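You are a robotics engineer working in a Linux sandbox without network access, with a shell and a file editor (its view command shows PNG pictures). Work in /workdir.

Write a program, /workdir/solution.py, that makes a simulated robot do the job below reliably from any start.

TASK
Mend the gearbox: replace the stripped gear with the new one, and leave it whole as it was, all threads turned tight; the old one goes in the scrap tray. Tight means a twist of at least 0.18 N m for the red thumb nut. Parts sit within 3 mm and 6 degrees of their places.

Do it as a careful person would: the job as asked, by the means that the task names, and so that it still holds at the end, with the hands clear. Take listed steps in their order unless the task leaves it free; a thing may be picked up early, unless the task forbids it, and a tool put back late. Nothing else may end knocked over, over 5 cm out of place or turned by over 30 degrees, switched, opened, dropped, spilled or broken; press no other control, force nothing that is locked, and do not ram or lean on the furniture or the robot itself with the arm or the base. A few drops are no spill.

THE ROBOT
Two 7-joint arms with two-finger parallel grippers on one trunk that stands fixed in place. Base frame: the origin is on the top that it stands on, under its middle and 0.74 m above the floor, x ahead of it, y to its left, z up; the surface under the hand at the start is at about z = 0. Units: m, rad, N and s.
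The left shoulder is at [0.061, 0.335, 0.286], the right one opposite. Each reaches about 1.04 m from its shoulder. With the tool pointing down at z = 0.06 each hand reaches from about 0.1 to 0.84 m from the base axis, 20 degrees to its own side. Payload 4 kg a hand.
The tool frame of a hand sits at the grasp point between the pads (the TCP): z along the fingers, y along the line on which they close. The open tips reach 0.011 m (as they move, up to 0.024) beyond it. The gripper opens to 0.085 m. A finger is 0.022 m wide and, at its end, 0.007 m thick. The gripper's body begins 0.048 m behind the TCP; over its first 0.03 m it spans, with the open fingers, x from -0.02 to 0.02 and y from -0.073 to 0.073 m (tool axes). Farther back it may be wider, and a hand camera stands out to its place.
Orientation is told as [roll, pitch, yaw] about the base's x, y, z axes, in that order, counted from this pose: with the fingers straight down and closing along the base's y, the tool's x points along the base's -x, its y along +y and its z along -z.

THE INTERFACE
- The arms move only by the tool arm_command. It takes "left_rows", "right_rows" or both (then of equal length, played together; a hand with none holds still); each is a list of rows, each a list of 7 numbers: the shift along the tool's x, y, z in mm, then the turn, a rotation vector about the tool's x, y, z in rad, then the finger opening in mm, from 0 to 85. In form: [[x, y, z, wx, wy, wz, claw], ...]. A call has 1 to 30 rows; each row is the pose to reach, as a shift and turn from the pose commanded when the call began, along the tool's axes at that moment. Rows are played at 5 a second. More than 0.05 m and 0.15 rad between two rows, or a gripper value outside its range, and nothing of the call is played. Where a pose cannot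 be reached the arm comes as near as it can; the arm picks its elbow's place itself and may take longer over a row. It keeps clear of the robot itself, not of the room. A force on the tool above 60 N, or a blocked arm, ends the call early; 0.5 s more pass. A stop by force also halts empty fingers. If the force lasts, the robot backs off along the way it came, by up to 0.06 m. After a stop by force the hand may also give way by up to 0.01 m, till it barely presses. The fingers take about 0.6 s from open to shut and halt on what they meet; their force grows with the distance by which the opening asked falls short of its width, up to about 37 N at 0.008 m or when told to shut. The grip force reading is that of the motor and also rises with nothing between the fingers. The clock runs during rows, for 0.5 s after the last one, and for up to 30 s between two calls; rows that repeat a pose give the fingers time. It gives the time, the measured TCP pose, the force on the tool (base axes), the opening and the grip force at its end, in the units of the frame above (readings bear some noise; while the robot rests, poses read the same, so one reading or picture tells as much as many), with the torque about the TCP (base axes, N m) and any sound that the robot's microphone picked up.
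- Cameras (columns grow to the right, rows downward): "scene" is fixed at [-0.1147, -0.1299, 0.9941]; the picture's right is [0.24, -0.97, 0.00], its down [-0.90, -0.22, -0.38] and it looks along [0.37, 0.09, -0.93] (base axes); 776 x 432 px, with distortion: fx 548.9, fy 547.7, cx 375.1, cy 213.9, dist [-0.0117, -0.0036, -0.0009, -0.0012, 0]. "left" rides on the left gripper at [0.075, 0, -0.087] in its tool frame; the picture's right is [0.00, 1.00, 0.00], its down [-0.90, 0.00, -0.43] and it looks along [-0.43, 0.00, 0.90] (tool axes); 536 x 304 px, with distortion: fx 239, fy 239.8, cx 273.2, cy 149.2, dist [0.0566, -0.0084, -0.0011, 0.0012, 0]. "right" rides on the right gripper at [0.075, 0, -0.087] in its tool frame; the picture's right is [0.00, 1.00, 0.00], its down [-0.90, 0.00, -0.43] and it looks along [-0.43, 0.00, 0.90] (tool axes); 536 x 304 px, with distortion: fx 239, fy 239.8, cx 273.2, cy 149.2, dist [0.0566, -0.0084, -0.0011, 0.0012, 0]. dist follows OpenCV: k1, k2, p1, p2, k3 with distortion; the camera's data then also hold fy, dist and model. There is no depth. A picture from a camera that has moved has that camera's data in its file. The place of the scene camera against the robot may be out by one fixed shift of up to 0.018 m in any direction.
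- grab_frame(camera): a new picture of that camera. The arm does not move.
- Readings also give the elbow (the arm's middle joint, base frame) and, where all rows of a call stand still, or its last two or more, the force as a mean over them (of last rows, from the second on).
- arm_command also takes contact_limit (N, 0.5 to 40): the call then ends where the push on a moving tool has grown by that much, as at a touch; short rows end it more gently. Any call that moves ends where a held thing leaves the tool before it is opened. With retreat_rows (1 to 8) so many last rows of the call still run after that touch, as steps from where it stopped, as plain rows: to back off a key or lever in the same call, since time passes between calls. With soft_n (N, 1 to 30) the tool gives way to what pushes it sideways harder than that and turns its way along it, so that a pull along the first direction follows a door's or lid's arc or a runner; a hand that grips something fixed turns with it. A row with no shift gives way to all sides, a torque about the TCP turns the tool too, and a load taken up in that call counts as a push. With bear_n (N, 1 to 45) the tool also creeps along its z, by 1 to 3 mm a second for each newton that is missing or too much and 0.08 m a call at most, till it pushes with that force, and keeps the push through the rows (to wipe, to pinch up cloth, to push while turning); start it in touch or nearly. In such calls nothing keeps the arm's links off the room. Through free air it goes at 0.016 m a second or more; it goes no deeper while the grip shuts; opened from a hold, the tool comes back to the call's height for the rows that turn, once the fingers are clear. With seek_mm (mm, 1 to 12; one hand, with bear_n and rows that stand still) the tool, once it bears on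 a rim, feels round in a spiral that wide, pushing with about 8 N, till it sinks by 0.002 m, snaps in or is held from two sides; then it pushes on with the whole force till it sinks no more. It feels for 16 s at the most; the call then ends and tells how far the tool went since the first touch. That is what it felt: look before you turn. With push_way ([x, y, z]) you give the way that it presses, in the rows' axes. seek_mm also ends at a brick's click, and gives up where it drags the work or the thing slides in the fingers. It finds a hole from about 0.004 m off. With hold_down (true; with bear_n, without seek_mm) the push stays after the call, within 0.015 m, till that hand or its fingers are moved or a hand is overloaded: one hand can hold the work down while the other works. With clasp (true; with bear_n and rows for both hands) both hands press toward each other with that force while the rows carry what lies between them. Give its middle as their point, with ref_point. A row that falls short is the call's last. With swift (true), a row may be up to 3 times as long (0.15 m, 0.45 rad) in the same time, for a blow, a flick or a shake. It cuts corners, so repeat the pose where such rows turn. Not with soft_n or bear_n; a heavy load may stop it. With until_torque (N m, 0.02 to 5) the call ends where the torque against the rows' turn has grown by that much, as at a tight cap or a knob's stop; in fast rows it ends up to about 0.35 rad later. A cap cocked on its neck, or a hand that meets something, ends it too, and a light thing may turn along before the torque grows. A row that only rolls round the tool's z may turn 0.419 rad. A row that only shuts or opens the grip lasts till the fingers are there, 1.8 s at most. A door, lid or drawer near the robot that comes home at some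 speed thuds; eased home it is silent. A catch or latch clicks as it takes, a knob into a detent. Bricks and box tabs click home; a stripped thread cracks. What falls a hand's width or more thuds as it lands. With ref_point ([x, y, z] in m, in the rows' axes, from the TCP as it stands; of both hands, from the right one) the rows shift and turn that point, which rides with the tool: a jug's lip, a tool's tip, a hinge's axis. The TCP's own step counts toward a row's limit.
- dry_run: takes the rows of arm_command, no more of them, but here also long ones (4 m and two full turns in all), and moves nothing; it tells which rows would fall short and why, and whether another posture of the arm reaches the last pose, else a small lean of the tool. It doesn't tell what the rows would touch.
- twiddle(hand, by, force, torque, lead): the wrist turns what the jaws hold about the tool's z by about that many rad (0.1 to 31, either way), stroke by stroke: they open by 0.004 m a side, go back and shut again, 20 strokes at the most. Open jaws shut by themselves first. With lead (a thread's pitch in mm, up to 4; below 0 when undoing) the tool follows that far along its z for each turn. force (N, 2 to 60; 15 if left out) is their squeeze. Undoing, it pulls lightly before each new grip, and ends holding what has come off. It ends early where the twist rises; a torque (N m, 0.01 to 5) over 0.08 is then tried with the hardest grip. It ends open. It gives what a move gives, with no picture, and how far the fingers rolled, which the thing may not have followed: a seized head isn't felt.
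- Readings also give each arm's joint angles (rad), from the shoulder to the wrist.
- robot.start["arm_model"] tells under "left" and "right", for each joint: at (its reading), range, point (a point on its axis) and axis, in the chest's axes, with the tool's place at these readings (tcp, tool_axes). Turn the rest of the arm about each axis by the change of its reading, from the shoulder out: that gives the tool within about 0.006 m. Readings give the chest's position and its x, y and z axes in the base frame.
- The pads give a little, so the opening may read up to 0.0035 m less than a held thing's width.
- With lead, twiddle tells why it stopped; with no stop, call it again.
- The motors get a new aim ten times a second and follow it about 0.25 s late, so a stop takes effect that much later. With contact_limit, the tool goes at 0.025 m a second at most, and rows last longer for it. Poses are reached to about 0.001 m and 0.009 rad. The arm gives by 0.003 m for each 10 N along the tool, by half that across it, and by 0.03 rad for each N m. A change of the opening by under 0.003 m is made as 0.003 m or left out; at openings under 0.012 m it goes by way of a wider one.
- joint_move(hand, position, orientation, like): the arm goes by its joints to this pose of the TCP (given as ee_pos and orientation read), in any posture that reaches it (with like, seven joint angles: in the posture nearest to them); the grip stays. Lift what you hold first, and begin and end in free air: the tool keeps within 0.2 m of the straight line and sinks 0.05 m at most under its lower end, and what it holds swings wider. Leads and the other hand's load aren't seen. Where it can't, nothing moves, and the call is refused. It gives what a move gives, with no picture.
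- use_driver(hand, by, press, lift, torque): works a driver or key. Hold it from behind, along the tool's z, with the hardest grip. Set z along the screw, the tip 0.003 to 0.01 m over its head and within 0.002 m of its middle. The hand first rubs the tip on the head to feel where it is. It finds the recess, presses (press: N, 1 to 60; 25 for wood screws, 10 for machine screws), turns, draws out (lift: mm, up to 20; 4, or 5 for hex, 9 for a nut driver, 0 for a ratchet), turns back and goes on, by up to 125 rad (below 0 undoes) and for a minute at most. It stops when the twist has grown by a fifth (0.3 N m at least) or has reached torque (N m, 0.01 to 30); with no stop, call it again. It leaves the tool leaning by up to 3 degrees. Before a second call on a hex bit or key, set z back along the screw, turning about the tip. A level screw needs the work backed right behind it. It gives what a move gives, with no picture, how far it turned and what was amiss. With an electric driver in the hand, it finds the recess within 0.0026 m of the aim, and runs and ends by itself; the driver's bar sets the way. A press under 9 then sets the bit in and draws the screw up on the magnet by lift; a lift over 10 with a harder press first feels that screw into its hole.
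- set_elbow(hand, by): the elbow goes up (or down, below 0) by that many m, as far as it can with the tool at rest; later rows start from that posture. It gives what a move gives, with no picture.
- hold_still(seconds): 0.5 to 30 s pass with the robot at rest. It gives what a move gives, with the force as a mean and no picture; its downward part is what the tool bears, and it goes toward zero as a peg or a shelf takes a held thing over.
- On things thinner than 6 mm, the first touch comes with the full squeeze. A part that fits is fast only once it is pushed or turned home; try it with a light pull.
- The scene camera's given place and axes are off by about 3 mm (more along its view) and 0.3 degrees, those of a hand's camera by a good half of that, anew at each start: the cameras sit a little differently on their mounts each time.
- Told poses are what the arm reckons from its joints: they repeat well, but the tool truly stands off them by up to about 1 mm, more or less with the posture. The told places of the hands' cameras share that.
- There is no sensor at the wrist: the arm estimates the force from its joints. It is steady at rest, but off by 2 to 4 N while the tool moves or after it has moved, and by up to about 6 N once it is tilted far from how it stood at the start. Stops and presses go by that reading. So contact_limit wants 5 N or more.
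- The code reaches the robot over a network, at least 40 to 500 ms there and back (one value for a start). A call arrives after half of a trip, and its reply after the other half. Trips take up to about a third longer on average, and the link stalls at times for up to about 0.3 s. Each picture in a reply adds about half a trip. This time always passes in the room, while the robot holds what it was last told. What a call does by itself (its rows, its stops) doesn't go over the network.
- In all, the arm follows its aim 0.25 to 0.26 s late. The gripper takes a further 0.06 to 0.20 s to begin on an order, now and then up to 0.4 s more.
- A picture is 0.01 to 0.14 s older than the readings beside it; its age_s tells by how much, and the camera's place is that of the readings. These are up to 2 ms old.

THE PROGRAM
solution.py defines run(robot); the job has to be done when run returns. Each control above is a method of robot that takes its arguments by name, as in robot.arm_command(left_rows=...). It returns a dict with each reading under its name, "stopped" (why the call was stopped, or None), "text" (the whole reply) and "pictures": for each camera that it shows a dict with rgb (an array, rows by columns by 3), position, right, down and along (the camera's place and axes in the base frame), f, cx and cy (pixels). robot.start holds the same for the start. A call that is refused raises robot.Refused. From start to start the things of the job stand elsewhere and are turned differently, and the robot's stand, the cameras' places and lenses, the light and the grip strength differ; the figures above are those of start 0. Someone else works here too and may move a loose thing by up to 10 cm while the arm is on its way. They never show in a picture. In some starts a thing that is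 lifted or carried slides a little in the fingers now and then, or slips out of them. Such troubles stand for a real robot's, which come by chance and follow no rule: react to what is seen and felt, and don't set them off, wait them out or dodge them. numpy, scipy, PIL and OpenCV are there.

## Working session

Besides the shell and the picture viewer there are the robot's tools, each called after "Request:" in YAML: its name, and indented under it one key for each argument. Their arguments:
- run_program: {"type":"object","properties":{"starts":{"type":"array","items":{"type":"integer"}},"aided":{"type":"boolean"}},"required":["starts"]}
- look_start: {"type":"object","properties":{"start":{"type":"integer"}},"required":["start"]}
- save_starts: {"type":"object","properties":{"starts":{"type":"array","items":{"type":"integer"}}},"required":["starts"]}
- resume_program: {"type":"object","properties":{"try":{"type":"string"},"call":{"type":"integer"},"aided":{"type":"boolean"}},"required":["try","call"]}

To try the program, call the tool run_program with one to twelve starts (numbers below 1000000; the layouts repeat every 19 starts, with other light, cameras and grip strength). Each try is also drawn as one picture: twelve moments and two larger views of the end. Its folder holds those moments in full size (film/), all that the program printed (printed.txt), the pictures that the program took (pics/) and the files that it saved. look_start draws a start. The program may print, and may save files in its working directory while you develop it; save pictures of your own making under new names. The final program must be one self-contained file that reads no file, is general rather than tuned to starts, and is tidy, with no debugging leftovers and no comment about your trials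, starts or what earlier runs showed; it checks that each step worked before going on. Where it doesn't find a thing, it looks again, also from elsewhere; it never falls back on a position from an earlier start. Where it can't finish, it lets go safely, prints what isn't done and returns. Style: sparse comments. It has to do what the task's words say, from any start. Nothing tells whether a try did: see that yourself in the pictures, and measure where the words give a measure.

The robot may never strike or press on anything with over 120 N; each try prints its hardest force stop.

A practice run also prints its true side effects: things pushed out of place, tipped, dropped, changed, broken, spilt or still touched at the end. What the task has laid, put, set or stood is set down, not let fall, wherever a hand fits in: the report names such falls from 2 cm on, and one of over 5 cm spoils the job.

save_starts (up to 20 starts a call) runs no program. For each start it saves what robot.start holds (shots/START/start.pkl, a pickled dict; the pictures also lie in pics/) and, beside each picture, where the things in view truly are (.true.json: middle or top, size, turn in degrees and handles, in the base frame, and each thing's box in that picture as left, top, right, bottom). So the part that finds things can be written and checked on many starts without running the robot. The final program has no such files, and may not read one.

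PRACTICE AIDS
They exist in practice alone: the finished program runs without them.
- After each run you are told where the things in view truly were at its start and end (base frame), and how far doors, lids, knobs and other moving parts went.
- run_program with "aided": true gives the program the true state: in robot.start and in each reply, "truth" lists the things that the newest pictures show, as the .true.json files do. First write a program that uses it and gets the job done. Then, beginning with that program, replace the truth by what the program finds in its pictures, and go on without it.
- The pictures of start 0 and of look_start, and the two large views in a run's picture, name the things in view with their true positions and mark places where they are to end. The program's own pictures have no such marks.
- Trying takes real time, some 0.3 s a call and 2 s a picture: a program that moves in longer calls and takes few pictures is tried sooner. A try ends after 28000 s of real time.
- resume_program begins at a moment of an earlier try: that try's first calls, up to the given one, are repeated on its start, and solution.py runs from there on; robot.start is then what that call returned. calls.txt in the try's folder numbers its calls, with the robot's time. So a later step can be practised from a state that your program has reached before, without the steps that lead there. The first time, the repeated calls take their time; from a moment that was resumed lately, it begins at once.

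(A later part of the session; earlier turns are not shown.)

```bash
cd /workdir; sed -n 1,450p dev/p3.py
```

```text
# ---------------------------------------------------------------- the job

# How to get at a part: hand pose, opening, the tilt at which to set it down (None: it is leant over) and cost.
Handhold = namedtuple('Handhold', 'pose opening last_tilt cost')

# A part in the fingers as it will be set down: its points and the next handhold about the place where it then stands,
# that place as seen from the TCP in the hand's level axes, and the hand's tilt and opening for letting go.
Hold = namedtuple('Hold', 'part points then offset tilt opening least_width')


def hand_poses(places, base, offset, tilt):
    """Hand poses that put a part, held at offset, at the places (x, y, hand's yaw)."""
    places = np.atleast_2d(places)
    xy = placed(-offset[None], places)[:, 0, :2]
    return np.column_stack([xy, places[:, 2], np.full(len(xy), base - offset[2]), np.full(len(xy), tilt)])


def axes_of(pose):
    return Rotation.from_rotvec(pose[3:]).as_matrix().T


class Part:
    """A loose part: its looks, its size, how it is gripped and where it stands."""
    TILTS = (-0.52, -0.39, -0.2, 0.0, 0.3, 0.65, 0.87, 1.0)

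    def __init__(self, name, shape, sure, form, leans, size, width, opening, grip_height, held_shape=None):
        self.name, self.shape, self.held_shape, self.sure = name, shape, held_shape or shape, sure
        self.form, self.leans, self.solid = form, leans, np.concatenate([cue.points for cue in form])
        self.length, self.breadth, self.height = size
        self.width, self.opening, self.grip_height = width, opening, grip_height
        self.overlap = self.height + TIP - grip_height
        self.disc = self.solid[np.linalg.norm(self.solid[:, :2], axis=1) > 0.45 * self.breadth, 2].mean()
        self.round = self.length == self.breadth
        self.pose, self.base, self.fitted, self.astray = np.zeros(3), 0.0, False, False
        self.seat, self.regrips, self.failed, self.scrap = None, 0, [], False

    def underside(self):
        if self.round:
            return np.concatenate([circle(self.length / 2, 0, count=12)[0], circle(self.length / 5, 0, count=4)[0]])
        return slab(-self.length / 2, self.length / 2, self.breadth / 2, 0)

    def blocks(self):
        top = self.base + self.height
        if self.round:
            return [post(self.pose, self.length / 2, top)]
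        return [block(self.pose, self.length, self.breadth, top)]

    def hold(self, tilt=0.0, along=0.0):
        """The usual hold on the upright part."""
        tip = self.grip_height - TIP + 0.011 * abs(math.sin(tilt))
        offset = np.array([along - TIP * math.sin(tilt), 0, -tip - TIP * math.cos(tilt)])
        then = Handhold(np.array([0, 0, 0, self.grip_height, 0]), self.opening, 0.0, 0.0)
        return Hold(self, self.underside(), then, offset, tilt, self.opening, self.width - 0.004)

    def repeats(self, poses):
        """How many failed grips each of the hand poses is much like."""
        return sum(abs(wrap(poses[:, 2] - pose[2], PI)) + abs(poses[:, 4] - pose[4]) < 0.4 for pose in self.failed)

    def topples(self, pose):
        """The level way in which a cover on its side is to be leant over, else None."""
        along, _, axis = axes_of(pose)
        return None if self.round or abs(axis[2]) > 0.3 or abs(along[2]) > 0.1 else heading(bearing(-axis))

    def handholds(self, pose):
        """The ways to bring the part from a free pose nearer to upright; scrap is taken as it lies."""
        (along, _, axis), solid = axes_of(pose), posed(self.solid, pose)[0]
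        found = []

        def add(point, yaw, tilt, last_tilt, opening, cost=0.0):
            closing = np.array([*heading(yaw + PI / 2), 0])
            depth = min(0.005, (point[2] - solid[:, 2].min() - 0.001 - 0.011 * abs(math.sin(tilt))) / math.cos(tilt))
            tcp = point + (TIP - depth) * np.array([*(math.sin(tilt) * heading(yaw)), math.cos(tilt)])
            if last_tilt is not None:
                new_along, new_axis = Rotation.from_rotvec(closing * (last_tilt - tilt)).apply([along, axis])
                lean = math.acos(np.clip(new_axis[2], -1, 1)) + (0 if self.round else 2 * abs(new_along[2]))
                cost += (abs(last_tilt) if self.scrap else lean) + 0.2 * abs(tilt) + 0.1 * abs(last_tilt)
            if depth > -0.001:
                found.append(Handhold(np.array([*tcp[:2], yaw, tcp[2], tilt]), opening, last_tilt, cost))

        if self.round:
            middle = pose[:3] + axis * self.disc
            yaws = bearing(axis) + np.arange(16) * PI / 8
        else:
            middle = pose[:3] + [0, 0, 0.012 * (1 - abs(axis[2]))]
            yaws = bearing(along) + np.array([0, PI])
        for yaw, tilt, last_tilt in grid(yaws, self.TILTS, self.TILTS):
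            closing = np.array([*heading(yaw + PI / 2), 0])
            across = (solid - middle) @ closing
            askew = abs(closing @ axis) * self.round
            if abs(last_tilt - tilt) <= (1.45 if askew < 0.25 else 0):
                add(middle + closing * (across.max() + across.min()) / 2, yaw, tilt, last_tilt,
                    round((np.ptp(across) + 0.014) / 0.004) * 0.004, askew)
        if not self.round and axis[2] < -0.93:
            for end, side in grid([-0.057, 0.057], [-PI / 2, PI / 2]):
                yaw = bearing(along) + side
                for tilt in -0.39, -0.52:
                    add(pose[:3] + end * along + [*(0.006 * heading(yaw)), 0.007], yaw, tilt, 1.0, 0.024)
        if (way := self.topples(pose)) is not None:
            add(pose[:3] + [*(0.045 * way), 0.014], bearing(way), 0.85, None, 0.048)
        return found

    def sweep(self, pose):
        """Its points in a free pose, and the room that it and the hand need if it is to be leant over."""
        solid, way = posed(self.solid, pose)[0], self.topples(pose)
        return solid if way is None else np.concatenate([solid + [*(shift * way), 0] for shift in np.arange(5) * 0.028])


class Job:
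    TABLE = [0.19, -0.04, 0], (0.26, 0.37)
    SURVEY = [(0.2, 0.07, PI / 2), (0.2, -0.07, PI / 2), (0.2, -0.23, PI / 2)]
    SECOND_SURVEY = [(0.24, -0.2, 2.9), (0.24, 0.05, 2.9), (0.32, 0.14, 1.6), (0.26, 0.05, 0.3), (0.26, -0.2, 0.0)]
    HOME = 0.2, 0.06, PI / 2, 0.38
    FOUND, DOUBTFUL = 0.65, 0.52

    def __init__(self, robot):
        self.robot, self.arm, self.bench = robot, Arm(robot, 'left'), Bench()
        self.mount, self.tint, self.leaflet, self.held = np.zeros(6), None, np.empty((0, 3)), None
        self.nuts = [Part(name, nut_shape, 0.45, wheel_form('red', 0.0128, NUT_HEIGHT / 2), (0, 0.75, PI / 2, PI),
                          (0.026, 0.026, NUT_HEIGHT), 0.0256, 0.038, 0.0278) for name in ('first nut', 'second nut')]
        self.cover = Part('cover', cover_shape, 0.45, cover_form(), (0, PI / 2, PI),
                          (0.158, 0.055, COVER_HEIGHT), 0.0547, 0.07, 0.0305)
        gear = (0, PI / 2, 2.22, PI), (0.036, 0.036, GEAR_HEIGHT), 0.015, 0.028, 0.0355, bore_shape
        self.new_gear = Part('new gear', gear_shape, 0.95, wheel_form('cream', 0.0168, -GEAR_HEIGHT / 2), *gear)
        self.old_gear = Part('stripped gear', old_gear_shape, 1.0, wheel_form('brown', 0.0168, -GEAR_HEIGHT / 2), *gear)
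        self.old_gear.scrap = True
        self.parts = [self.cover, *self.nuts, self.new_gear, self.old_gear]

    # ---- looking

    def look(self):
        return View(self.robot.grab_frame(camera='left')['pictures']['left'], self.mount, self.tint)

    def look_past(self):
        """A view without the open fingers, the nuts whose places are known and the leaflet with its pictures."""
        view, pose = self.look(), self.arm.pose
        for side in (-1, 1):
            finger = grid([-0.014, 0.014], side * np.linspace(0.04, 0.075, 5), np.linspace(-0.014, 0.04, 9))
            view.mask_out(placed(finger + [0, 0, pose[3]], pose)[0])
        for nut in self.nuts:
            if nut.name in self.bench.blocks and not nut.astray:
                view.mask_out(1.15 * nut.solid + [*nut.pose[:2], nut.base + nut.height / 2])
        view.mask_out(self.leaflet)
        return view

    def survey(self, places):
        self.arm.claw = 0.085
        self.go(self.arm.height(0.33))
        views = []
        for place in places:
            self.arm.move(np.array([*place, 0.33, 0]))
            self.arm.raise_elbow()
            views.append(self.look_past())
        return views

    def note(self, part, pose, base, fitted=False):
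        part.pose, part.base, part.fitted, part.astray = np.array(pose[:3], float), base, fitted, False
        self.bench.blocks[part.name] = part.blocks()
        if fitted and part.seat is None:
            part.seat = np.array([*pose[:2], base + part.height / 2, 0, 0, pose[2]])

    def note_astray(self, part, points):
        part.pose[:2], part.fitted, part.astray = points[:, :2].mean(axis=0), False, True
        self.bench.blocks[part.name] = [heap(points)]

    def note_lost(self, part):
        part.fitted, part.astray = False, True
        self.bench.blocks.pop(part.name, None)

    def fit_tray(self, views, guess, span):
        pose, score = fit(views, tray_shape(), guess, span, PI / 2, 0.012, 0.002)
        if score > 0.45:
            self.tray = pose
            self.bench.blocks['tray'] = [
                block(pose, 0.11, 0.09, TRAY_FLOOR), *[block(pose, 0.008, 0.09, 0.023, x) for x in (-0.051, 0.051)],
                *[block(pose + [0, 0, PI / 2], 0.008, 0.11, 0.023, x) for x in (-0.041, 0.041)]]
        return score > 0.45

    def clear_of_others(self, part, base=0.0):
        """A test for flat poses at which the part could be standing."""
        ignore = (part.name, 'kept free', 'unknown')
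        return lambda poses: self.bench.floor(poses, np.zeros((1, 3)), 0.008, ignore) <= base + 1e-4

    def find_things(self):
        self.arm.move(self.arm.height(max(self.arm.aim[2], 0.33)))
        Arm(self.robot, 'right').swing(0.22, -0.7, 1.6, 0.4)
        self.arm.swing(*self.HOME)
        pictures = []
        for places in (self.SURVEY, self.SECOND_SURVEY):
            pictures += [view.picture for view in self.survey(places)]
            missing = self.read_survey(pictures)
            if not missing:
                return
        raise Trouble(f'the {missing} is not to be seen')

    def read_survey(self, pictures):
        """Finds the things of the job in the pictures; gives the name of one that is missing."""
        views = [View(picture) for picture in pictures]
        self.box, score = fit(views, box_shape(), [0.2, -0.05, PI / 2], (0.15, 0.22), PI / 2, 0.009, 0.001)
        if score < 0.35:
            return 'gearbox'
        self.tint = table_tint(views, rectangle(0.23, 0.115, 0), self.box)
        self.views = views = [View(picture, tint=self.tint) for picture in pictures]
        self.bench.blocks['gearbox'] = [block(self.box, 0.196, 0.08, 0.06)]
        foot, score = fit(views, leaflet_shape(), [0.35, -0.05, 0], (0.2, 0.3), 0.6, 0.018, 0.002)
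        if score > 0.45:
            face = grid(np.linspace(0, 1, 20), np.linspace(-0.5, 0.5, 20))[:, [0, 1, 0]]
            self.leaflet = placed(face * [LEAFLET_LEAN, LEAFLET_WIDTH, LEAFLET_HEIGHT], foot)[0]
            self.bench.blocks['leaflet'] = [
                block(foot, LEAFLET_DEPTH - k * LEAFLET_LEAN + 0.004, LEAFLET_WIDTH + 0.012,
                      (k + 0.04) * LEAFLET_HEIGHT + 0.004, (LEAFLET_DEPTH + k * LEAFLET_LEAN - 0.004) / 2)
                for k in np.arange(0, 1, 0.04)]
        if not self.fit_tray(views, *self.TABLE):
            return 'scrap tray'
        gear, score = fit(views, gear_shape(0), *self.TABLE, 0, 0.003, 0.001, self.clear_of_others(self.new_gear))
        if score < self.new_gear.sure:
            return 'new gear'
        self.note(self.new_gear, gear, 0.0)
        return None

    def measure_gearbox(self):
        """Sights both nuts from close by, which also tells how the camera sits on the hand."""
        places = placed(np.array([[STUD, 0, 0], [-STUD, 0, 0]]), self.box)[0, :, :2]
        yaw = self.box[2] + PI * round((self.arm.easy_yaw(self.box) - 0.5 - self.box[2]) / PI)
        places = places[np.argsort(-places @ heading(yaw))]
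        easy = self.arm.easy_yaw(places[0])
        self.arm.claw, sightings = 0.05, []
        stations = [(self.box, yaw, 0.17, (0, 1)), (places[1], yaw, 0.1, (1,)), (self.box, yaw, 0.1, (1,)),
                    *[(places[0], easy + turn, 0.1, (0,)) for turn in (1.5, 0, -1.5)]]
        for xy, turn, z, seen in stations:
            self.travel(np.array([*xy[:2], turn, z, 0]))
            view = self.look()
            for k in seen:
                pose, score = fit([view], nut_shape(NUT_SEAT), [*places[k], 0], 0.012)
                if score > self.nuts[k].sure:
                    sightings.append((view.picture, k, pose[:2]))
        if len(sightings) < 5:
            raise Trouble('the nuts are not to be seen on the gearbox')
        self.mount, self.studs = calibrate(sightings, places)
        self.box = np.array([*self.studs.mean(axis=0), yaw + wrap(bearing(self.studs[0] - self.studs[1]) - yaw)])
        self.bench.blocks['gearbox'] = [block(self.box, 0.196, 0.08, 0.005), block(self.box, 0.16, 0.06, 0.013)]
        self.bench.blocks['studs'] = [post(stud, 0.008, 0.054) for stud in self.studs]
        self.bench.blocks['gears'] = [block(self.box, 0.102, 0.046, 0.037)]
        self.note(self.cover, self.box, COVER_SEAT, fitted=True)
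        for nut, stud in zip(self.nuts, self.studs):
            self.note(nut, [*stud, 0], NUT_SEAT, fitted=True)

    def sight(self, part):
        """Looks for the part about where it was last known to be."""
        pose, score = fit([self.look()], part.shape(part.base), part.pose, 0.02, 0 if part.round else 0.3,
                          allowed=self.clear_of_others(part, part.base))
        seen = score > part.sure * (0.7 if part.base else 1)
        if seen:
            self.note(part, pose, part.base)
        return seen

    def hunt(self, part, views, middle, span, not_at=()):
        if part.seat is not None and part not in self.nuts:
            shape = part.shape(part.seat[2] - part.height / 2)
            if any(likeness(view, shape, part.seat[None, [0, 1, 5]], 0.0012)[0] > 0.45 for view in views):
                return part.seat, 1.0
        point, ignore = np.zeros((1, 3)), (part.name, 'kept free', 'unknown')

        def settle(poses):
            lowest = posed(part.solid, poses)[..., 2].min(axis=1)
            support = self.bench.floor(poses[:, :3], point, part.length / 2, (*ignore, 'leaflet', 'robot'))
            poses[:, 2] += np.clip(lowest, 0, support) - lowest
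            possible = self.bench.floor(poses[:, :3], point, 0, ignore) < poses[:, 2] + 0.025
            for place in not_at:
                possible &= np.linalg.norm(poses[:, :3] - place[:3], axis=1) > 0.75 * part.breadth
            overturned = Rotation.from_rotvec(poses[:, 3:]).as_matrix()[:, 2, 2] < -0.5
            return poses, possible * (1 - 2 * poses[:, 2]) * (1 - 0.15 * overturned * (part is self.cover))

        pose, score = hunt(views, part.form, part.leans, np.array(middle), span, settle)
        if axes_of(pose)[0, :2] @ heading(part.pose[2]) < 0:
            pose[3:] = (Rotation.from_rotvec(pose[3:]) * Rotation.from_rotvec([0, 0, PI])).as_rotvec()
        return pose, score

    def inspect(self, part):
        """Looks at a stray part from three sides; gives its free pose and the score."""
        self.arm.claw, views = 0.085, []
        top = self.bench.blocks[part.name][0][1]
        offsets = grid(*[np.linspace(-0.2, 0.2, 11)] * 2, np.linspace(-0.6, 0.6, 5), [0, 0.04], [0])
        for yaw in self.arm.easy_yaw(part.pose) + np.array([-1.6, 0, 1.6]):
            poses = offsets + [*part.pose[:2], yaw, top + 0.05 + part.length / 3, 0]
            poses[:, 3] = np.maximum(self.bench.floor(poses, hand_body(0.085), 0.012) + 0.01, poses[:, 3])
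            cost = poses[:, 3] + np.linalg.norm(offsets[:, :3] * [1.5, 1.5, 0.04], axis=1)
            usable = self.arm.reaches(poses) & (poses[:, 3] < 0.35) & in_view([*part.pose[:2], top / 2], poses)
            if (i := self.cheapest(poses, np.where(usable, cost, np.inf))) is not None:
                self.travel(poses[i])
                views.append(self.look_past())
        return self.hunt(part, views, part.pose, 0.02 + part.length / 4) if views else (None, 0.0)

    def locate(self, part):
        """The free pose of a stray part: where it was put, or else anywhere on the table."""
        finds = [self.inspect(part)] if part.name in self.bench.blocks else []
        views, tried = [], []
        for places in self.SURVEY, (), self.SECOND_SURVEY, ():
            if finds and finds[-1][1] > self.FOUND:
                break
            views += self.survey(places) if places else []
            tried.append(self.hunt(part, views, *self.TABLE, tried)[0])
            self.note_astray(part, posed(part.solid, tried[-1])[0])
            finds.append(self.inspect(part))
        pose, score = max(finds, key=lambda find: find[1])
        if score < self.DOUBTFUL:
            raise Trouble(f'the {part.name} is not to be seen')
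        self.note_astray(part, posed(part.solid, pose)[0])
        part.pose[2] += wrap(bearing(axes_of(pose)[0]) - part.pose[2])
        return pose

    def search_tray(self):
        if not any(self.fit_tray(self.survey(places), *self.TABLE) for places in (self.SURVEY, self.SECOND_SURVEY)):
            raise Trouble('the scrap tray is not to be seen')

    # ---- handling

    def holding(self):
        return self.held is not None and self.arm.width > self.held.least_width

    def check_hold(self):
        if self.held and not self.holding():
            raise Mishap(f'the {self.held.part.name} slipped out')

    def go(self, *poses, **options):
        done = self.arm.move(*poses, **options)
        self.check_hold()
        if not done:
            raise Mishap('the hand did not get where it was sent')

    def way_to(self, goal):
        """The route for the hand and what it holds, with room for that to slide down in the fingers."""
        body, hold = hand_body(max(self.arm.claw, self.arm.width)), self.held
        if hold:
            load = tilted(hold.points + hold.offset, -hold.tilt) - [0, 0, 0.6 * hold.part.overlap]
            body = np.concatenate([body, load])
        return self.bench.route(self.arm, goal, body, ('kept free',))

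    def untwist(self):
        """Swings the arm back into its usual posture if tilting has turned its wrist over; tells whether it did."""
        if not self.arm.twisted:
            return False
        self.arm.swing(*self.HOME)
        self.check_hold()
        return not self.arm.twisted

    def travel(self, goal):
        if not self.arm.tilt:
            self.untwist()
        path = self.way_to(goal)
        if path[0, 3] - self.arm.aim[2] > 0.002:
            self.go(path[0], step=0.01 if self.held else 0.03)
        for some in np.array_split(path, len(path) // 3 + 1 if path[:, 4].any() else 1):
            self.go(*some)
            self.arm.raise_elbow()
        if path[-1, 3] - goal[3] > 0.001 and self.arm.lower(goal[3], limit=10) > 0.003:
            self.check_hold()
            raise Mishap('something is in the way of the hand')
        self.check_hold()

    def cheapest(self, poses, cost):
        """Which is the cheapest of the hand poses that the arm can get to, if any."""
        tried = []
        for i in np.argsort(cost):
            if len(tried) > 25 or not np.isfinite(cost[i]):
                break
            if all(np.linalg.norm((poses[i] - pose) * [15, 15, 1, 0, 3]) > 0.25 for pose in tried):
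                if self.arm.can_follow([*self.way_to(poses[i]), poses[i]]):
                    return i
                tried.append(poses[i])
        return self.cheapest(poses, cost) if tried and self.untwist() else None

    def best(self, poses, cost, what):
        if (i := self.cheapest(poses, cost)) is None:
            raise Trouble(f'there is no room to {what}')
        return i

    def choose_grip(self, part, yaw):
        """A hand pose for gripping the part where it stands, and the hold that it gives."""
        easy = self.arm.easy_yaw(part.pose)
        ignore = (part.name, 'kept free', *(('gears', 'studs') if part.fitted else ()))
        if not part.round:
            yaws, slides = part.pose[2] + PI * np.arange(-3, 4), (0, 0.006, 0.012, 0.018)
        elif part.fitted:
            yaws, slides = self.box[2] + np.arange(-0.6, 0.61, 0.1), (0,)
        else:
            yaws, slides = easy + np.arange(-2.6, 2.61, 0.13), (0,)
        reversed_ = (not part.round) * (np.cos(yaws - part.pose[2]) < 0)
        poses, holds, cost = [], [], []
        for tilt in (0,) if part.fitted else (0, -0.13, 0.13, -0.26, 0.26, -0.39, 0.39, -0.52, 0.52):
            for slide in slides:
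                hold = part.hold(tilt, slide)
                some = hand_poses(grid(part.pose[:1], part.pose[1:2], yaws), part.base, hold.offset, tilt)
                room = self.bench.room(some, hand_body(part.opening), ignore)
                price = (0.15 * abs(yaws - (easy if yaw is None else yaw)) + 10 * slide - 60 * room
                         + 5 * (room == 0) + 4 * reversed_ + 0.7 * (tilt != 0) + abs(tilt) + part.repeats(some))
                poses.append(some)
                holds += [hold] * len(some)
                cost.append(np.where(self.arm.reaches(some), price, np.inf))
        poses = np.concatenate(poses)
        i = self.best(poses, np.concatenate(cost), f'grip the {part.name}')
        return poses[i], holds[i]

    def take(self, hold):
        self.held, hold.part.failed = hold, []
        del self.bench.blocks[hold.part.name]

    def pick(self, part, yaw=None):
        arm = self.arm
        for _ in range(4):
            arm.claw = part.opening
            pose, hold = self.choose_grip(part, yaw)
            self.travel(pose + up(0.045))
            if not part.fitted:
                expected = part.pose
                if not self.sight(part):
                    self.note_lost(part)
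                    raise Mishap(f'the {part.name} is not where it was')
                if np.linalg.norm((part.pose - expected) * [1, 1, 0.07]) > 0.008:
                    continue
                turn = pose[2] if part.round else pose[2] + wrap(part.pose[2] - pose[2], PI)
                pose = hand_poses([*part.pose[:2], turn], part.base, hold.offset, pose[4])[0]
                self.go(pose + up(0.04))
            if arm.lower(pose[3], limit=10) < 0.003:
                arm.grip(0, gripping=part.fitted)
                if abs(arm.width - part.width) < 0.0025:
                    return self.take(hold)
                arm.grip(part.opening)
            part.failed.append(pose)
            self.go(arm.height(pose[3] + 0.045), step=0.01)
            if not part.fitted:
                break
        part.astray, part.fitted = True, False
        raise Mishap(f'the {part.name} cannot be gripped as it stands')

    def pick_square(self, part):
        """Grips the part straight from above, moving it to a clear place first if need be."""
        for _ in range(4):
            self.pick(part)
            if self.held.tilt == 0:
                return
            self.put_aside()
        raise Trouble(f'the {part.name} cannot be gripped from above')

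    def bare(self, points, places):
        """Whether the table was seen to be empty under the points at each place."""
        seen = np.nan_to_num([view.sample('table', placed(points, places)) for view in self.views]).max(axis=0)
        return (seen > 0.4).mean(axis=1) > 0.95
```

```bash
cd /workdir; sed -n 451,860p dev/p3.py
```

```text
    def table_places(self, hold):
        """Places (x, y, hand's yaw) for a held part, with room to take it again; their hand poses and costs."""
        places = grid(np.arange(0.1, 0.43, 0.015), np.arange(-0.34, 0.27, 0.015), np.arange(0, 4.3, PI / 12))
        strain = abs(places[:, 2] - self.arm.easy_yaw(places))
        poses = hand_poses(places, 0, hold.offset, hold.tilt)
        then = np.tile(hold.then.pose, (len(places), 1))
        then[:, :2], then[:, 2] = placed(then[:1, :3], places)[:, 0, :2], then[:, 2] + places[:, 2]
        then = self.arm.easiest(then)
        keep = (strain < (1.9 if hold.part.astray else 1.2)) & self.arm.reaches(poses) & self.arm.reaches(then)
        keep &= np.linalg.norm(places[:, :2] - self.arm.shoulder, axis=1) > 0.27
        ignore = hold.part.name,
        keep &= self.bench.floor(places, hold.points * [1, 1, 0], 0.012, ignore) <= 0
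        places, strain, poses, then = places[keep], strain[keep], poses[keep], then[keep]
        if not keep.any():
            return places, poses, strain
        room = np.minimum(self.bench.room(poses + up(0.005 * hold.part.astray), hand_body(hold.opening), ignore),
                          self.bench.room(then + up(0.002 * hold.part.astray), hand_body(hold.then.opening), ignore))
        cost = (np.linalg.norm(places[:, :2] - self.box[:2], axis=1) + 0.03 * strain - 20 * room
                + 0.3 * ~self.bare(hold.points * [1.1, 1.2, 0], places))
        return places, poses, np.where(room > 0.004, cost, np.inf)

    def free_place(self, hold):
        places, poses, cost = self.table_places(hold)
        return places[self.best(poses, cost, f'put the {hold.part.name} down')]

    def let_go(self, hold, place, base, fitted=False):
        self.held = None
        self.arm.grip(hold.opening)
        if hold.part.astray:
            self.note_astray(hold.part, placed(hold.points[:len(hold.part.solid)], place)[0])
            hold.part.pose[2] += place[2]
        else:
            self.note(hold.part, place, base, fitted)
        self.go(self.arm.drawn_back(0.035), step=0.01)

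    def put_down(self, place, base):
        """An early touch means something in the way; at two places running, that the part hangs low."""
        hold, part, blocks = self.held, self.held.part, self.bench.blocks
        pose = hand_poses(place, base, hold.offset, hold.tilt)[0]
        self.travel(pose + up(0.04 + 0.6 * part.overlap))
        left = self.arm.lower(pose[3], past=0.012, limit=6)
        self.check_hold()
        if blocks.pop('unknown', None) is None and left > (0.012 if part.astray else 0.005):
            blocks['unknown'] = [post(place, part.breadth / 2, base + left)]
            raise Mishap(f'something is in the way of the {part.name}')
        self.let_go(hold, place, base)

    def put_aside(self):
        self.put_down(self.free_place(self.held), 0.0)

    def hold_over(self, place, base, gap):
        """Brings the held part to gap over its seat, by how it is seen to lie in the fingers; gives the seated pose."""
        part, offset, arm = self.held.part, self.held.offset, self.arm
        self.travel(hand_poses(place, base + gap + 0.006, offset, 0)[0])
        hand = np.array([*arm.at[:2], bearing(-arm.at_axes[:, 0])])
        guess = [*placed(offset[None], hand)[0, 0, :2], hand[2]]
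        pose, score = fit([self.look()], part.held_shape(arm.at[2] + offset[2]), guess, 0.009, 0, 0.001)
        if (score < 0.3 or np.linalg.norm(pose[:2] - guess[:2]) > 0.0025) and part.regrips < 2:
            part.regrips += 1
            raise Mishap(f'the {part.name} has slid in the fingers')
        if score > 0.3:
            offset[0] = (pose - hand)[:2] @ heading(hand[2])
        seated = hand_poses(place, base, offset, 0)[0]
        self.go(seated + up(gap))
        return seated

    def slide_on(self, seated, slack):
        """Lowers the held part over its pin or studs till within slack of the seated height."""
        arm = self.arm
        if arm.lower(seated[3], past=0.003) > slack:
            self.check_hold()
            arm.press(8, seek_mm=3)
        self.check_hold()
        if arm.at[2] - seated[3] > slack:
            raise Mishap(f'the {self.held.part.name} does not go on')

    def check_seat(self, part, top):
        """Feels with the shut fingers that the fitted part stands no higher than it should."""
        self.arm.grip(0)
        self.go(np.array([*part.pose[:2], self.arm.yaw, self.arm.aim[2], 0]))
        proud = self.arm.lower(top + TIP, past=0.004, limit=6)
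        self.arm.move(self.arm.pose + up(0.015), step=0.008)
        if proud > 0.0018:
            self.note(part, part.pose, part.base + proud, fitted=True)
            raise Mishap(f'the {part.name} stands proud')

    # ---- mishaps

    def insist(self, what, step):
        """Runs a step, and after a mishap sets things right and runs it again."""
        for attempt in range(12):
            try:
                if attempt:
                    self.free_hand()
                    for part in self.parts:
                        if part.astray:
                            self.set_right(part)
                return step()
            except Mishap as mishap:
                print(f'{mishap}; trying again')
        raise Trouble(f'{what} keeps going wrong')

    def free_hand(self):
        if self.holding():
            part = self.held.part
            self.go(self.arm.pose + up(0.02), step=0.005)
            self.put_aside()
            part.astray = True
        elif self.held:
            part, self.held = self.held.part, None
            part.pose[2] = self.arm.yaw + part.pose[2] * part.astray
            self.note_lost(part)

    def set_right(self, part):
        """Finds a stray part and, step by step, stands it upright on the bare table, unless it is on its seat."""
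        self.bench.blocks.pop('unknown', None)
        for _ in range(9):
            pose = self.locate(part)
            place, base = np.array([*pose[:2], part.pose[2]]), posed(part.solid, pose)[0, :, 2].min()
            upright = axes_of(pose)[2, 2] > math.cos(0.35 if part.round else 0.1)
            if part.scrap and base < 0.015 and self.in_tray(place):
                return self.note(part, place, TRAY_FLOOR)
            if upright and part.seat is not None and np.linalg.norm((pose - part.seat)[:3] * [1, 1, 0.2]) < 0.003:
                return self.note(part, place, base, fitted=True)
            clear = self.bench.floor(place[None], part.underside(), 0, (part.name, 'kept free')) <= 0
            if upright and base < 0.005 and clear:
                return self.note(part, place, 0.0)
            self.work_on(part, pose)
        raise Trouble(f'the {part.name} cannot be stood upright')

    def choose_handhold(self, part, pose, steepest):
        """Where nothing has room, the hand goes straight down as far as it gets."""
        ignore = part.name, 'kept free'
        holds = [hold for hold in part.handholds(pose) if abs(hold.last_tilt or 0) <= steepest]
        if self.bench.floor(np.zeros((1, 3)), part.sweep(pose) * [1, 1, 0], 0.004, ignore) > 0:
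            holds = [hold for hold in holds if hold.last_tilt is not None]
        poses = self.arm.easiest(np.array([hold.pose for hold in holds]))
        openings, cost = np.array([hold.opening for hold in holds]), np.array([hold.cost for hold in holds])
        for opening in np.unique(openings):
            some, body = openings == opening, hand_body(opening)
            room = self.bench.room(poses[some] + up(0.002), body, ignore)
            lack = self.bench.floor(poses[some], body, 0.001, ignore) - poses[some, 3]
            cost[some] += np.where(room > 0, -30 * room, 4 + 100 * lack + 5 * abs(poses[some, 4]))
        cost += 0.05 * abs(poses[:, 2] - self.arm.easy_yaw(poses)) + 1.5 * part.repeats(poses)
        i = self.best(poses, np.where(self.arm.reaches(poses), cost, np.inf), f'get at the {part.name}')
        return holds[i]._replace(pose=poses[i])

    def work_on(self, part, pose):
        """Grips a part that lies in a free pose, turns it as far as there is room for, and sets it down."""
        arm = self.arm
        for steepest in 1.0, 0.65, 0.3, 0.0:
            handhold = self.choose_handhold(part, pose, steepest)
            arm.claw = handhold.opening
            if handhold.last_tilt is None:
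                return self.lean_over(part, pose, handhold.pose[4])
            hold = self.stray_hold(part, pose, handhold)
            if np.isfinite(self.table_places(hold)[2]).any():
                break
        self.travel(handhold.pose + up(0.05))
        left = arm.lower(handhold.pose[3], limit=8)
        if left > 0.001:
            arm.move(arm.pose + up(0.001))
        if left < 0.008:
            hold.offset[2] -= max(left, 0)
            arm.grip(0)
            if arm.width > hold.least_width and arm.comes_up():
                self.take(hold)
                self.go(arm.pose + up(0.02), step=0.005)
                return self.put_in_tray() if part.scrap and 'tray' in self.bench.blocks else self.put_aside()
            arm.grip(handhold.opening)
        part.failed.append(handhold.pose)
        self.go(arm.pose + up(0.04), step=0.01)

    def stray_hold(self, part, pose, handhold):
        x, y, yaw, z, tilt = handhold.pose
        turn = Rotation.from_euler('zy', [-yaw, handhold.last_tilt - tilt])
        middle = turn.apply(pose[:3] - [x, y, z])
        rest = np.array([0, 0, 0, *(turn * Rotation.from_rotvec(pose[3:])).as_rotvec()])
        rest[2] = -posed(part.solid, rest)[0, :, 2].min()
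        part.pose[2] = bearing(axes_of(rest)[0])
        then = min(part.handholds(rest), key=lambda each: each.cost)
        return Hold(part, part.sweep(rest), then, middle - rest[:3], handhold.last_tilt, handhold.opening,
                    max(handhold.opening / 2 - 0.014, 0.0012))

    def lean_over(self, part, pose, lean):
        """Takes a cover that lies on its side by its top, and leans it over its rim till it drops upright."""
        arm, way, easy = self.arm, part.topples(pose), self.arm.easy_yaw(pose)
        grip = np.array([*pose[:2], easy + wrap(bearing(way) + PI / 2 - easy, PI), part.breadth - 0.01 + TIP, 0])
        self.travel(grip + up(0.03))
        if arm.lower(grip[3]) < 0.003:
            opening, upright, rim = arm.claw, arm.axes, np.array([*(pose[:2] + way * part.height / 2), 0.001])
            arm.grip(0)
            arm.move(arm.pose + up(0.002))
            turns = [Rotation.from_rotvec([-way[1] * each, way[0] * each, 0]) for each in np.linspace(0, lean, 4)]
            for turn in turns[1:]:
                arm.swivel(turn.as_matrix() @ upright, rim)
            arm.grip(opening)
            arm.play([[0, 0, -mm, 0, 0, 0, opening * 1000] for mm in range(4, 33, 4)])
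            for turn in turns[-2::-1]:
                arm.swivel(turn.as_matrix() @ upright, rim)
            self.note_astray(part, posed(part.solid, pose)[0] + [*(0.04 * way), 0])
        self.go(arm.height(grip[3] + 0.04))

    # ---- the threads

    def stroke_start(self, stud, z, turn):
        return np.array([*stud, self.arm.easy_yaw(stud) - 0.2 + turn, z, 0])

    def unscrew(self, nut, stud):
        arm, z = self.arm, NUT_SEAT + nut.grip_height
        arm.claw = nut.opening
        self.travel(self.stroke_start(stud, z + 0.022, -1.5))
        if arm.lower(z, limit=10) > 0.003:
            raise Mishap('the fingers do not get round the nut')
        for stroke in range(1, 30):
            arm.grip(0, gripping=True)
            if abs(arm.width - nut.width) > 0.003:
                arm.grip(nut.opening)
                self.note_lost(nut)
                raise Mishap(f'the {nut.name} is not on its stud')
            arm.roll(-3.0, lead=PITCH, gripping=True)
            if stroke > 8 and arm.comes_up():
                return self.take(nut.hold())
            arm.claw = nut.opening
            arm.roll(3.0)
            self.go(self.stroke_start(stud, z + PITCH * min(stroke * 3.0 / (2 * PI), THREAD_TURNS), -1.5))
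        raise Trouble(f'the {nut.name} does not come off')

    def start_nut(self, nut, stud):
        """Sets the nut on its stud and turns it till it has caught; tells how many turns that took."""
        arm, mouth = self.arm, NUT_SEAT + THREAD_TURNS * PITCH
        self.pick_square(nut)
        self.slide_on(self.hold_over(self.stroke_start(stud, 0, 1.0)[:3], mouth, 0.008), 0.0018)
        yaw, along = arm.yaw, self.held.offset[0]
        arm.press(5)
        arm.roll(2.4, rate=0.2 if abs(along) < 0.0001 else 0.14, about=(-along, 0), bear_n=4)
        self.check_hold()
        if arm.comes_up():
            raise Mishap(f'the {nut.name} does not take the thread')
        self.held = None
        self.note(nut, [*stud, 0], mouth, fitted=True)
        arm.grip(nut.opening)
        return (yaw - arm.yaw) / (2 * PI)

    def grip_to_tighten(self, nut, stud, turns, claw):
        start = self.stroke_start(stud, NUT_SEAT + nut.grip_height + PITCH * max(THREAD_TURNS - turns, 0), 1.5)
        self.arm.claw = nut.opening
        self.arm.roll(self.arm.yaw - start[2])
        self.go(start)
        self.arm.grip(claw, gripping=True)
        if abs(self.arm.width - nut.width) > 0.003:
            self.arm.grip(nut.opening)
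            self.note_lost(nut)
            raise Mishap(f'the {nut.name} has left its stud')

    def tighten(self, nut, stud, turns):
        """Runs the nut down till three strokes in a row are stopped by the twist, then turns till the pads slip."""
        arm, stops, felt = self.arm, 0, False
        while stops < 3 and turns < THREAD_TURNS + 3:
            running = turns < THREAD_TURNS - 1
            self.grip_to_tighten(nut, stud, turns, nut.width - 0.005 if running else 0)
            yaw = arm.yaw
            free = arm.roll(3.0 if running else 2.8, 0.4 if running else 0.1, PITCH, gripping=True,
                            until_torque=0.35 if turns < THREAD_TURNS + 0.5 else 0.26)
            turns += (yaw - arm.yaw) / (2 * PI)
            stops = 0 if free else stops + 1 if yaw - arm.yaw < 1.2 else 1
            felt |= not (free or running)
        self.grip_to_tighten(nut, stud, turns, 0)
        arm.roll(1.4, 0.05, gripping=True)
        self.let_go(nut.hold(), [*stud, 0], NUT_SEAT, fitted=True)
        self.check_seat(nut, NUT_SEAT + NUT_HEIGHT)
        if not felt:
            raise Trouble(f'the {nut.name} does not come tight')

    # ---- the steps

    def take_nuts_off(self):
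        if all(nut.fitted for nut in self.nuts):
            place = self.free_place(self.cover.hold(0, 0.009))
            self.bench.blocks['kept free'] = [block(place, 0.16, 0.09, COVER_HEIGHT)]
        for nut, stud in zip(self.nuts, self.studs):
            if nut.fitted:
                self.unscrew(nut, stud)
                self.go(self.arm.pose + up(0.008), step=0.004)
                self.put_aside()
        del self.bench.blocks['kept free']

    def take_cover_off(self):
        if self.cover.fitted:
            self.pick(self.cover)
            self.go(self.arm.pose + up(0.03), step=0.004)
            self.put_aside()

    def find_old_gear(self):
        self.arm.claw = self.old_gear.opening
        sides = np.array([[*(self.box[:2] + s * IDLER * heading(self.box[2])), 0] for s in (1, -1)])
        for ahead, z in (0.02, 0.1), (0.05, 0.12), (-0.01, 0.14):
            self.travel(np.array([*(self.box[:2] + ahead * heading(self.box[2])), self.box[2], z, 0]))
            scores = likeness(self.look(), self.old_gear.shape(GEAR_SEAT)[:2], sides, 0.002)
            if scores.max() > 0.5:
                self.pin = sides[np.argmax(scores), :2]
                return self.note(self.old_gear, [*self.pin, 0], GEAR_SEAT, fitted=True)
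        raise Trouble('the stripped gear is not to be seen')

    def tray_place(self):
        spots = placed(grid([-0.02, -0.01, 0, 0.01, 0.02], [-0.012, 0, 0.012], [0]), self.tray)[0, :, :2]
        easy = self.arm.easy_yaw(self.tray)
        places = np.array([[*spot, easy + turn] for spot in spots for turn in np.arange(-2.3, 2.31, 0.23)])
        poses = hand_poses(places, TRAY_FLOOR, self.held.offset, self.held.tilt)
        room = self.bench.room(poses, hand_body(self.held.opening), ('tray',))
        cost = 10 * np.linalg.norm(places[:, :2] - self.tray[:2], axis=1) + 0.1 * abs(places[:, 2] - easy) - 60 * room
        cost = np.where(self.arm.reaches(poses), cost + 5 * (room == 0), np.inf)
        return places[self.best(poses, cost, 'reach the tray')]

    def in_tray(self, place):
        offset = place[:2] - self.tray[:2]
        return abs(offset @ heading(self.tray[2])) < 0.045 and abs(offset @ heading(self.tray[2] + PI / 2)) < 0.035

    def put_in_tray(self):
        for _ in range(4):
            place, expected = self.tray_place(), self.tray
            self.travel(hand_poses(place, 0.06, self.held.offset, self.held.tilt)[0])
            self.sight_tray()
            if np.linalg.norm(self.tray[:2] - expected[:2]) < 0.008:
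                break
        self.put_down(place, TRAY_FLOOR)

    def scrap_old_gear(self):
        gear = self.old_gear
        if 'tray' not in self.bench.blocks:
            self.search_tray()
        if self.in_tray(gear.pose):
            return
        self.pick(gear, self.box[2])
        self.go(self.arm.pose + up(0.028), step=0.004)
        self.put_in_tray()
        self.go(self.arm.height(0.11))
        self.sight_tray()
        if not (self.sight(gear) and self.in_tray(gear.pose)):
            gear.astray = True
            raise Mishap('the stripped gear is not seen in the tray')

    def sight_tray(self):
        if not self.fit_tray([self.look()], self.tray, 0.12):
            del self.bench.blocks['tray']
            raise Mishap('the scrap tray is not where it was')

    def fit_new_gear(self):
        gear, arm = self.new_gear, self.arm
        self.pick_square(gear)
        yaws = self.box[2] + np.arange(-0.6, 0.61, 0.05)
        poses = hand_poses(grid(self.pin[:1], self.pin[1:], yaws), GEAR_SEAT, self.held.offset, 0)
        room = self.bench.room(poses, hand_body(gear.opening), ('gears', 'studs'))
        room = np.convolve(room, np.ones(5) / 5, 'same')
        yaw = yaws[np.argmax(room - 0.002 * abs(yaws - self.box[2]))]
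        seated = self.hold_over([*self.pin, yaw], GEAR_SEAT, 0.026)
        self.slide_on(seated, 0.011)
        for turn in (0.08, -0.16, 0.22, -0.28, 0.28, -0.28, 0.28, -0.28):
            if arm.at[2] - seated[3] < 0.0015:
                break
            arm.roll(turn, 0.025, about=(-self.held.offset[0], 0), bear_n=5)
        else:
            raise Mishap('the teeth do not mesh')
        self.check_hold()
        self.let_go(self.held, [*self.pin, 0], GEAR_SEAT, fitted=True)
        self.check_seat(gear, PIN_TOP)

    def put_cover_on(self):
        self.pick_square(self.cover)
        self.slide_on(self.hold_over(self.box, COVER_SEAT, 0.044), 0.002)
        self.let_go(self.held, self.box, COVER_SEAT, fitted=True)
        self.check_seat(self.cover, COVER_SEAT + COVER_HEIGHT)

    def put_nut_on(self, k):
        nut, stud = self.nuts[k], self.studs[k]
        if nut.fitted:
            self.unscrew(nut, stud)
            raise Mishap(f'the {nut.name} has to be started afresh')
        self.tighten(nut, stud, self.start_nut(nut, stud))

    def stand_back(self):
        """Sets down whatever is held, and raises the hand clear."""
        if self.holding():
            try:
                self.insist('freeing the hand', self.free_hand)
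            except Exception:
                self.arm.lower(-self.held.offset[2], past=0.006)
        self.held = None
        self.arm.grip(min(max(self.arm.width + 0.012, self.arm.claw), 0.085))
        self.arm.move(self.arm.height(max(self.arm.aim[2], 0.33)))
        self.arm.move(np.array([0.24, 0.06, 2.0, 0.35, 0]))


def run(robot):
    job = Job(robot)
    steps = {'finding the parts': job.find_things, 'measuring the gearbox': job.measure_gearbox,
             'taking the nuts off': job.take_nuts_off, 'taking the cover off': job.take_cover_off,
             'finding the stripped gear': job.find_old_gear, 'scrapping the stripped gear': job.scrap_old_gear,
             'fitting the new gear': job.fit_new_gear, 'putting the cover on': job.put_cover_on,
             'tightening the first nut': lambda: job.put_nut_on(0),
             'tightening the second nut': lambda: job.put_nut_on(1)}
    try:
        for what in list(steps):
            job.insist(what, steps[what])
            del steps[what]
        print('The gearbox is mended.')
    except Exception as error:
        print(f'Stopped: {error}. Not done: {", ".join(steps)}.')
    job.stand_back()
```

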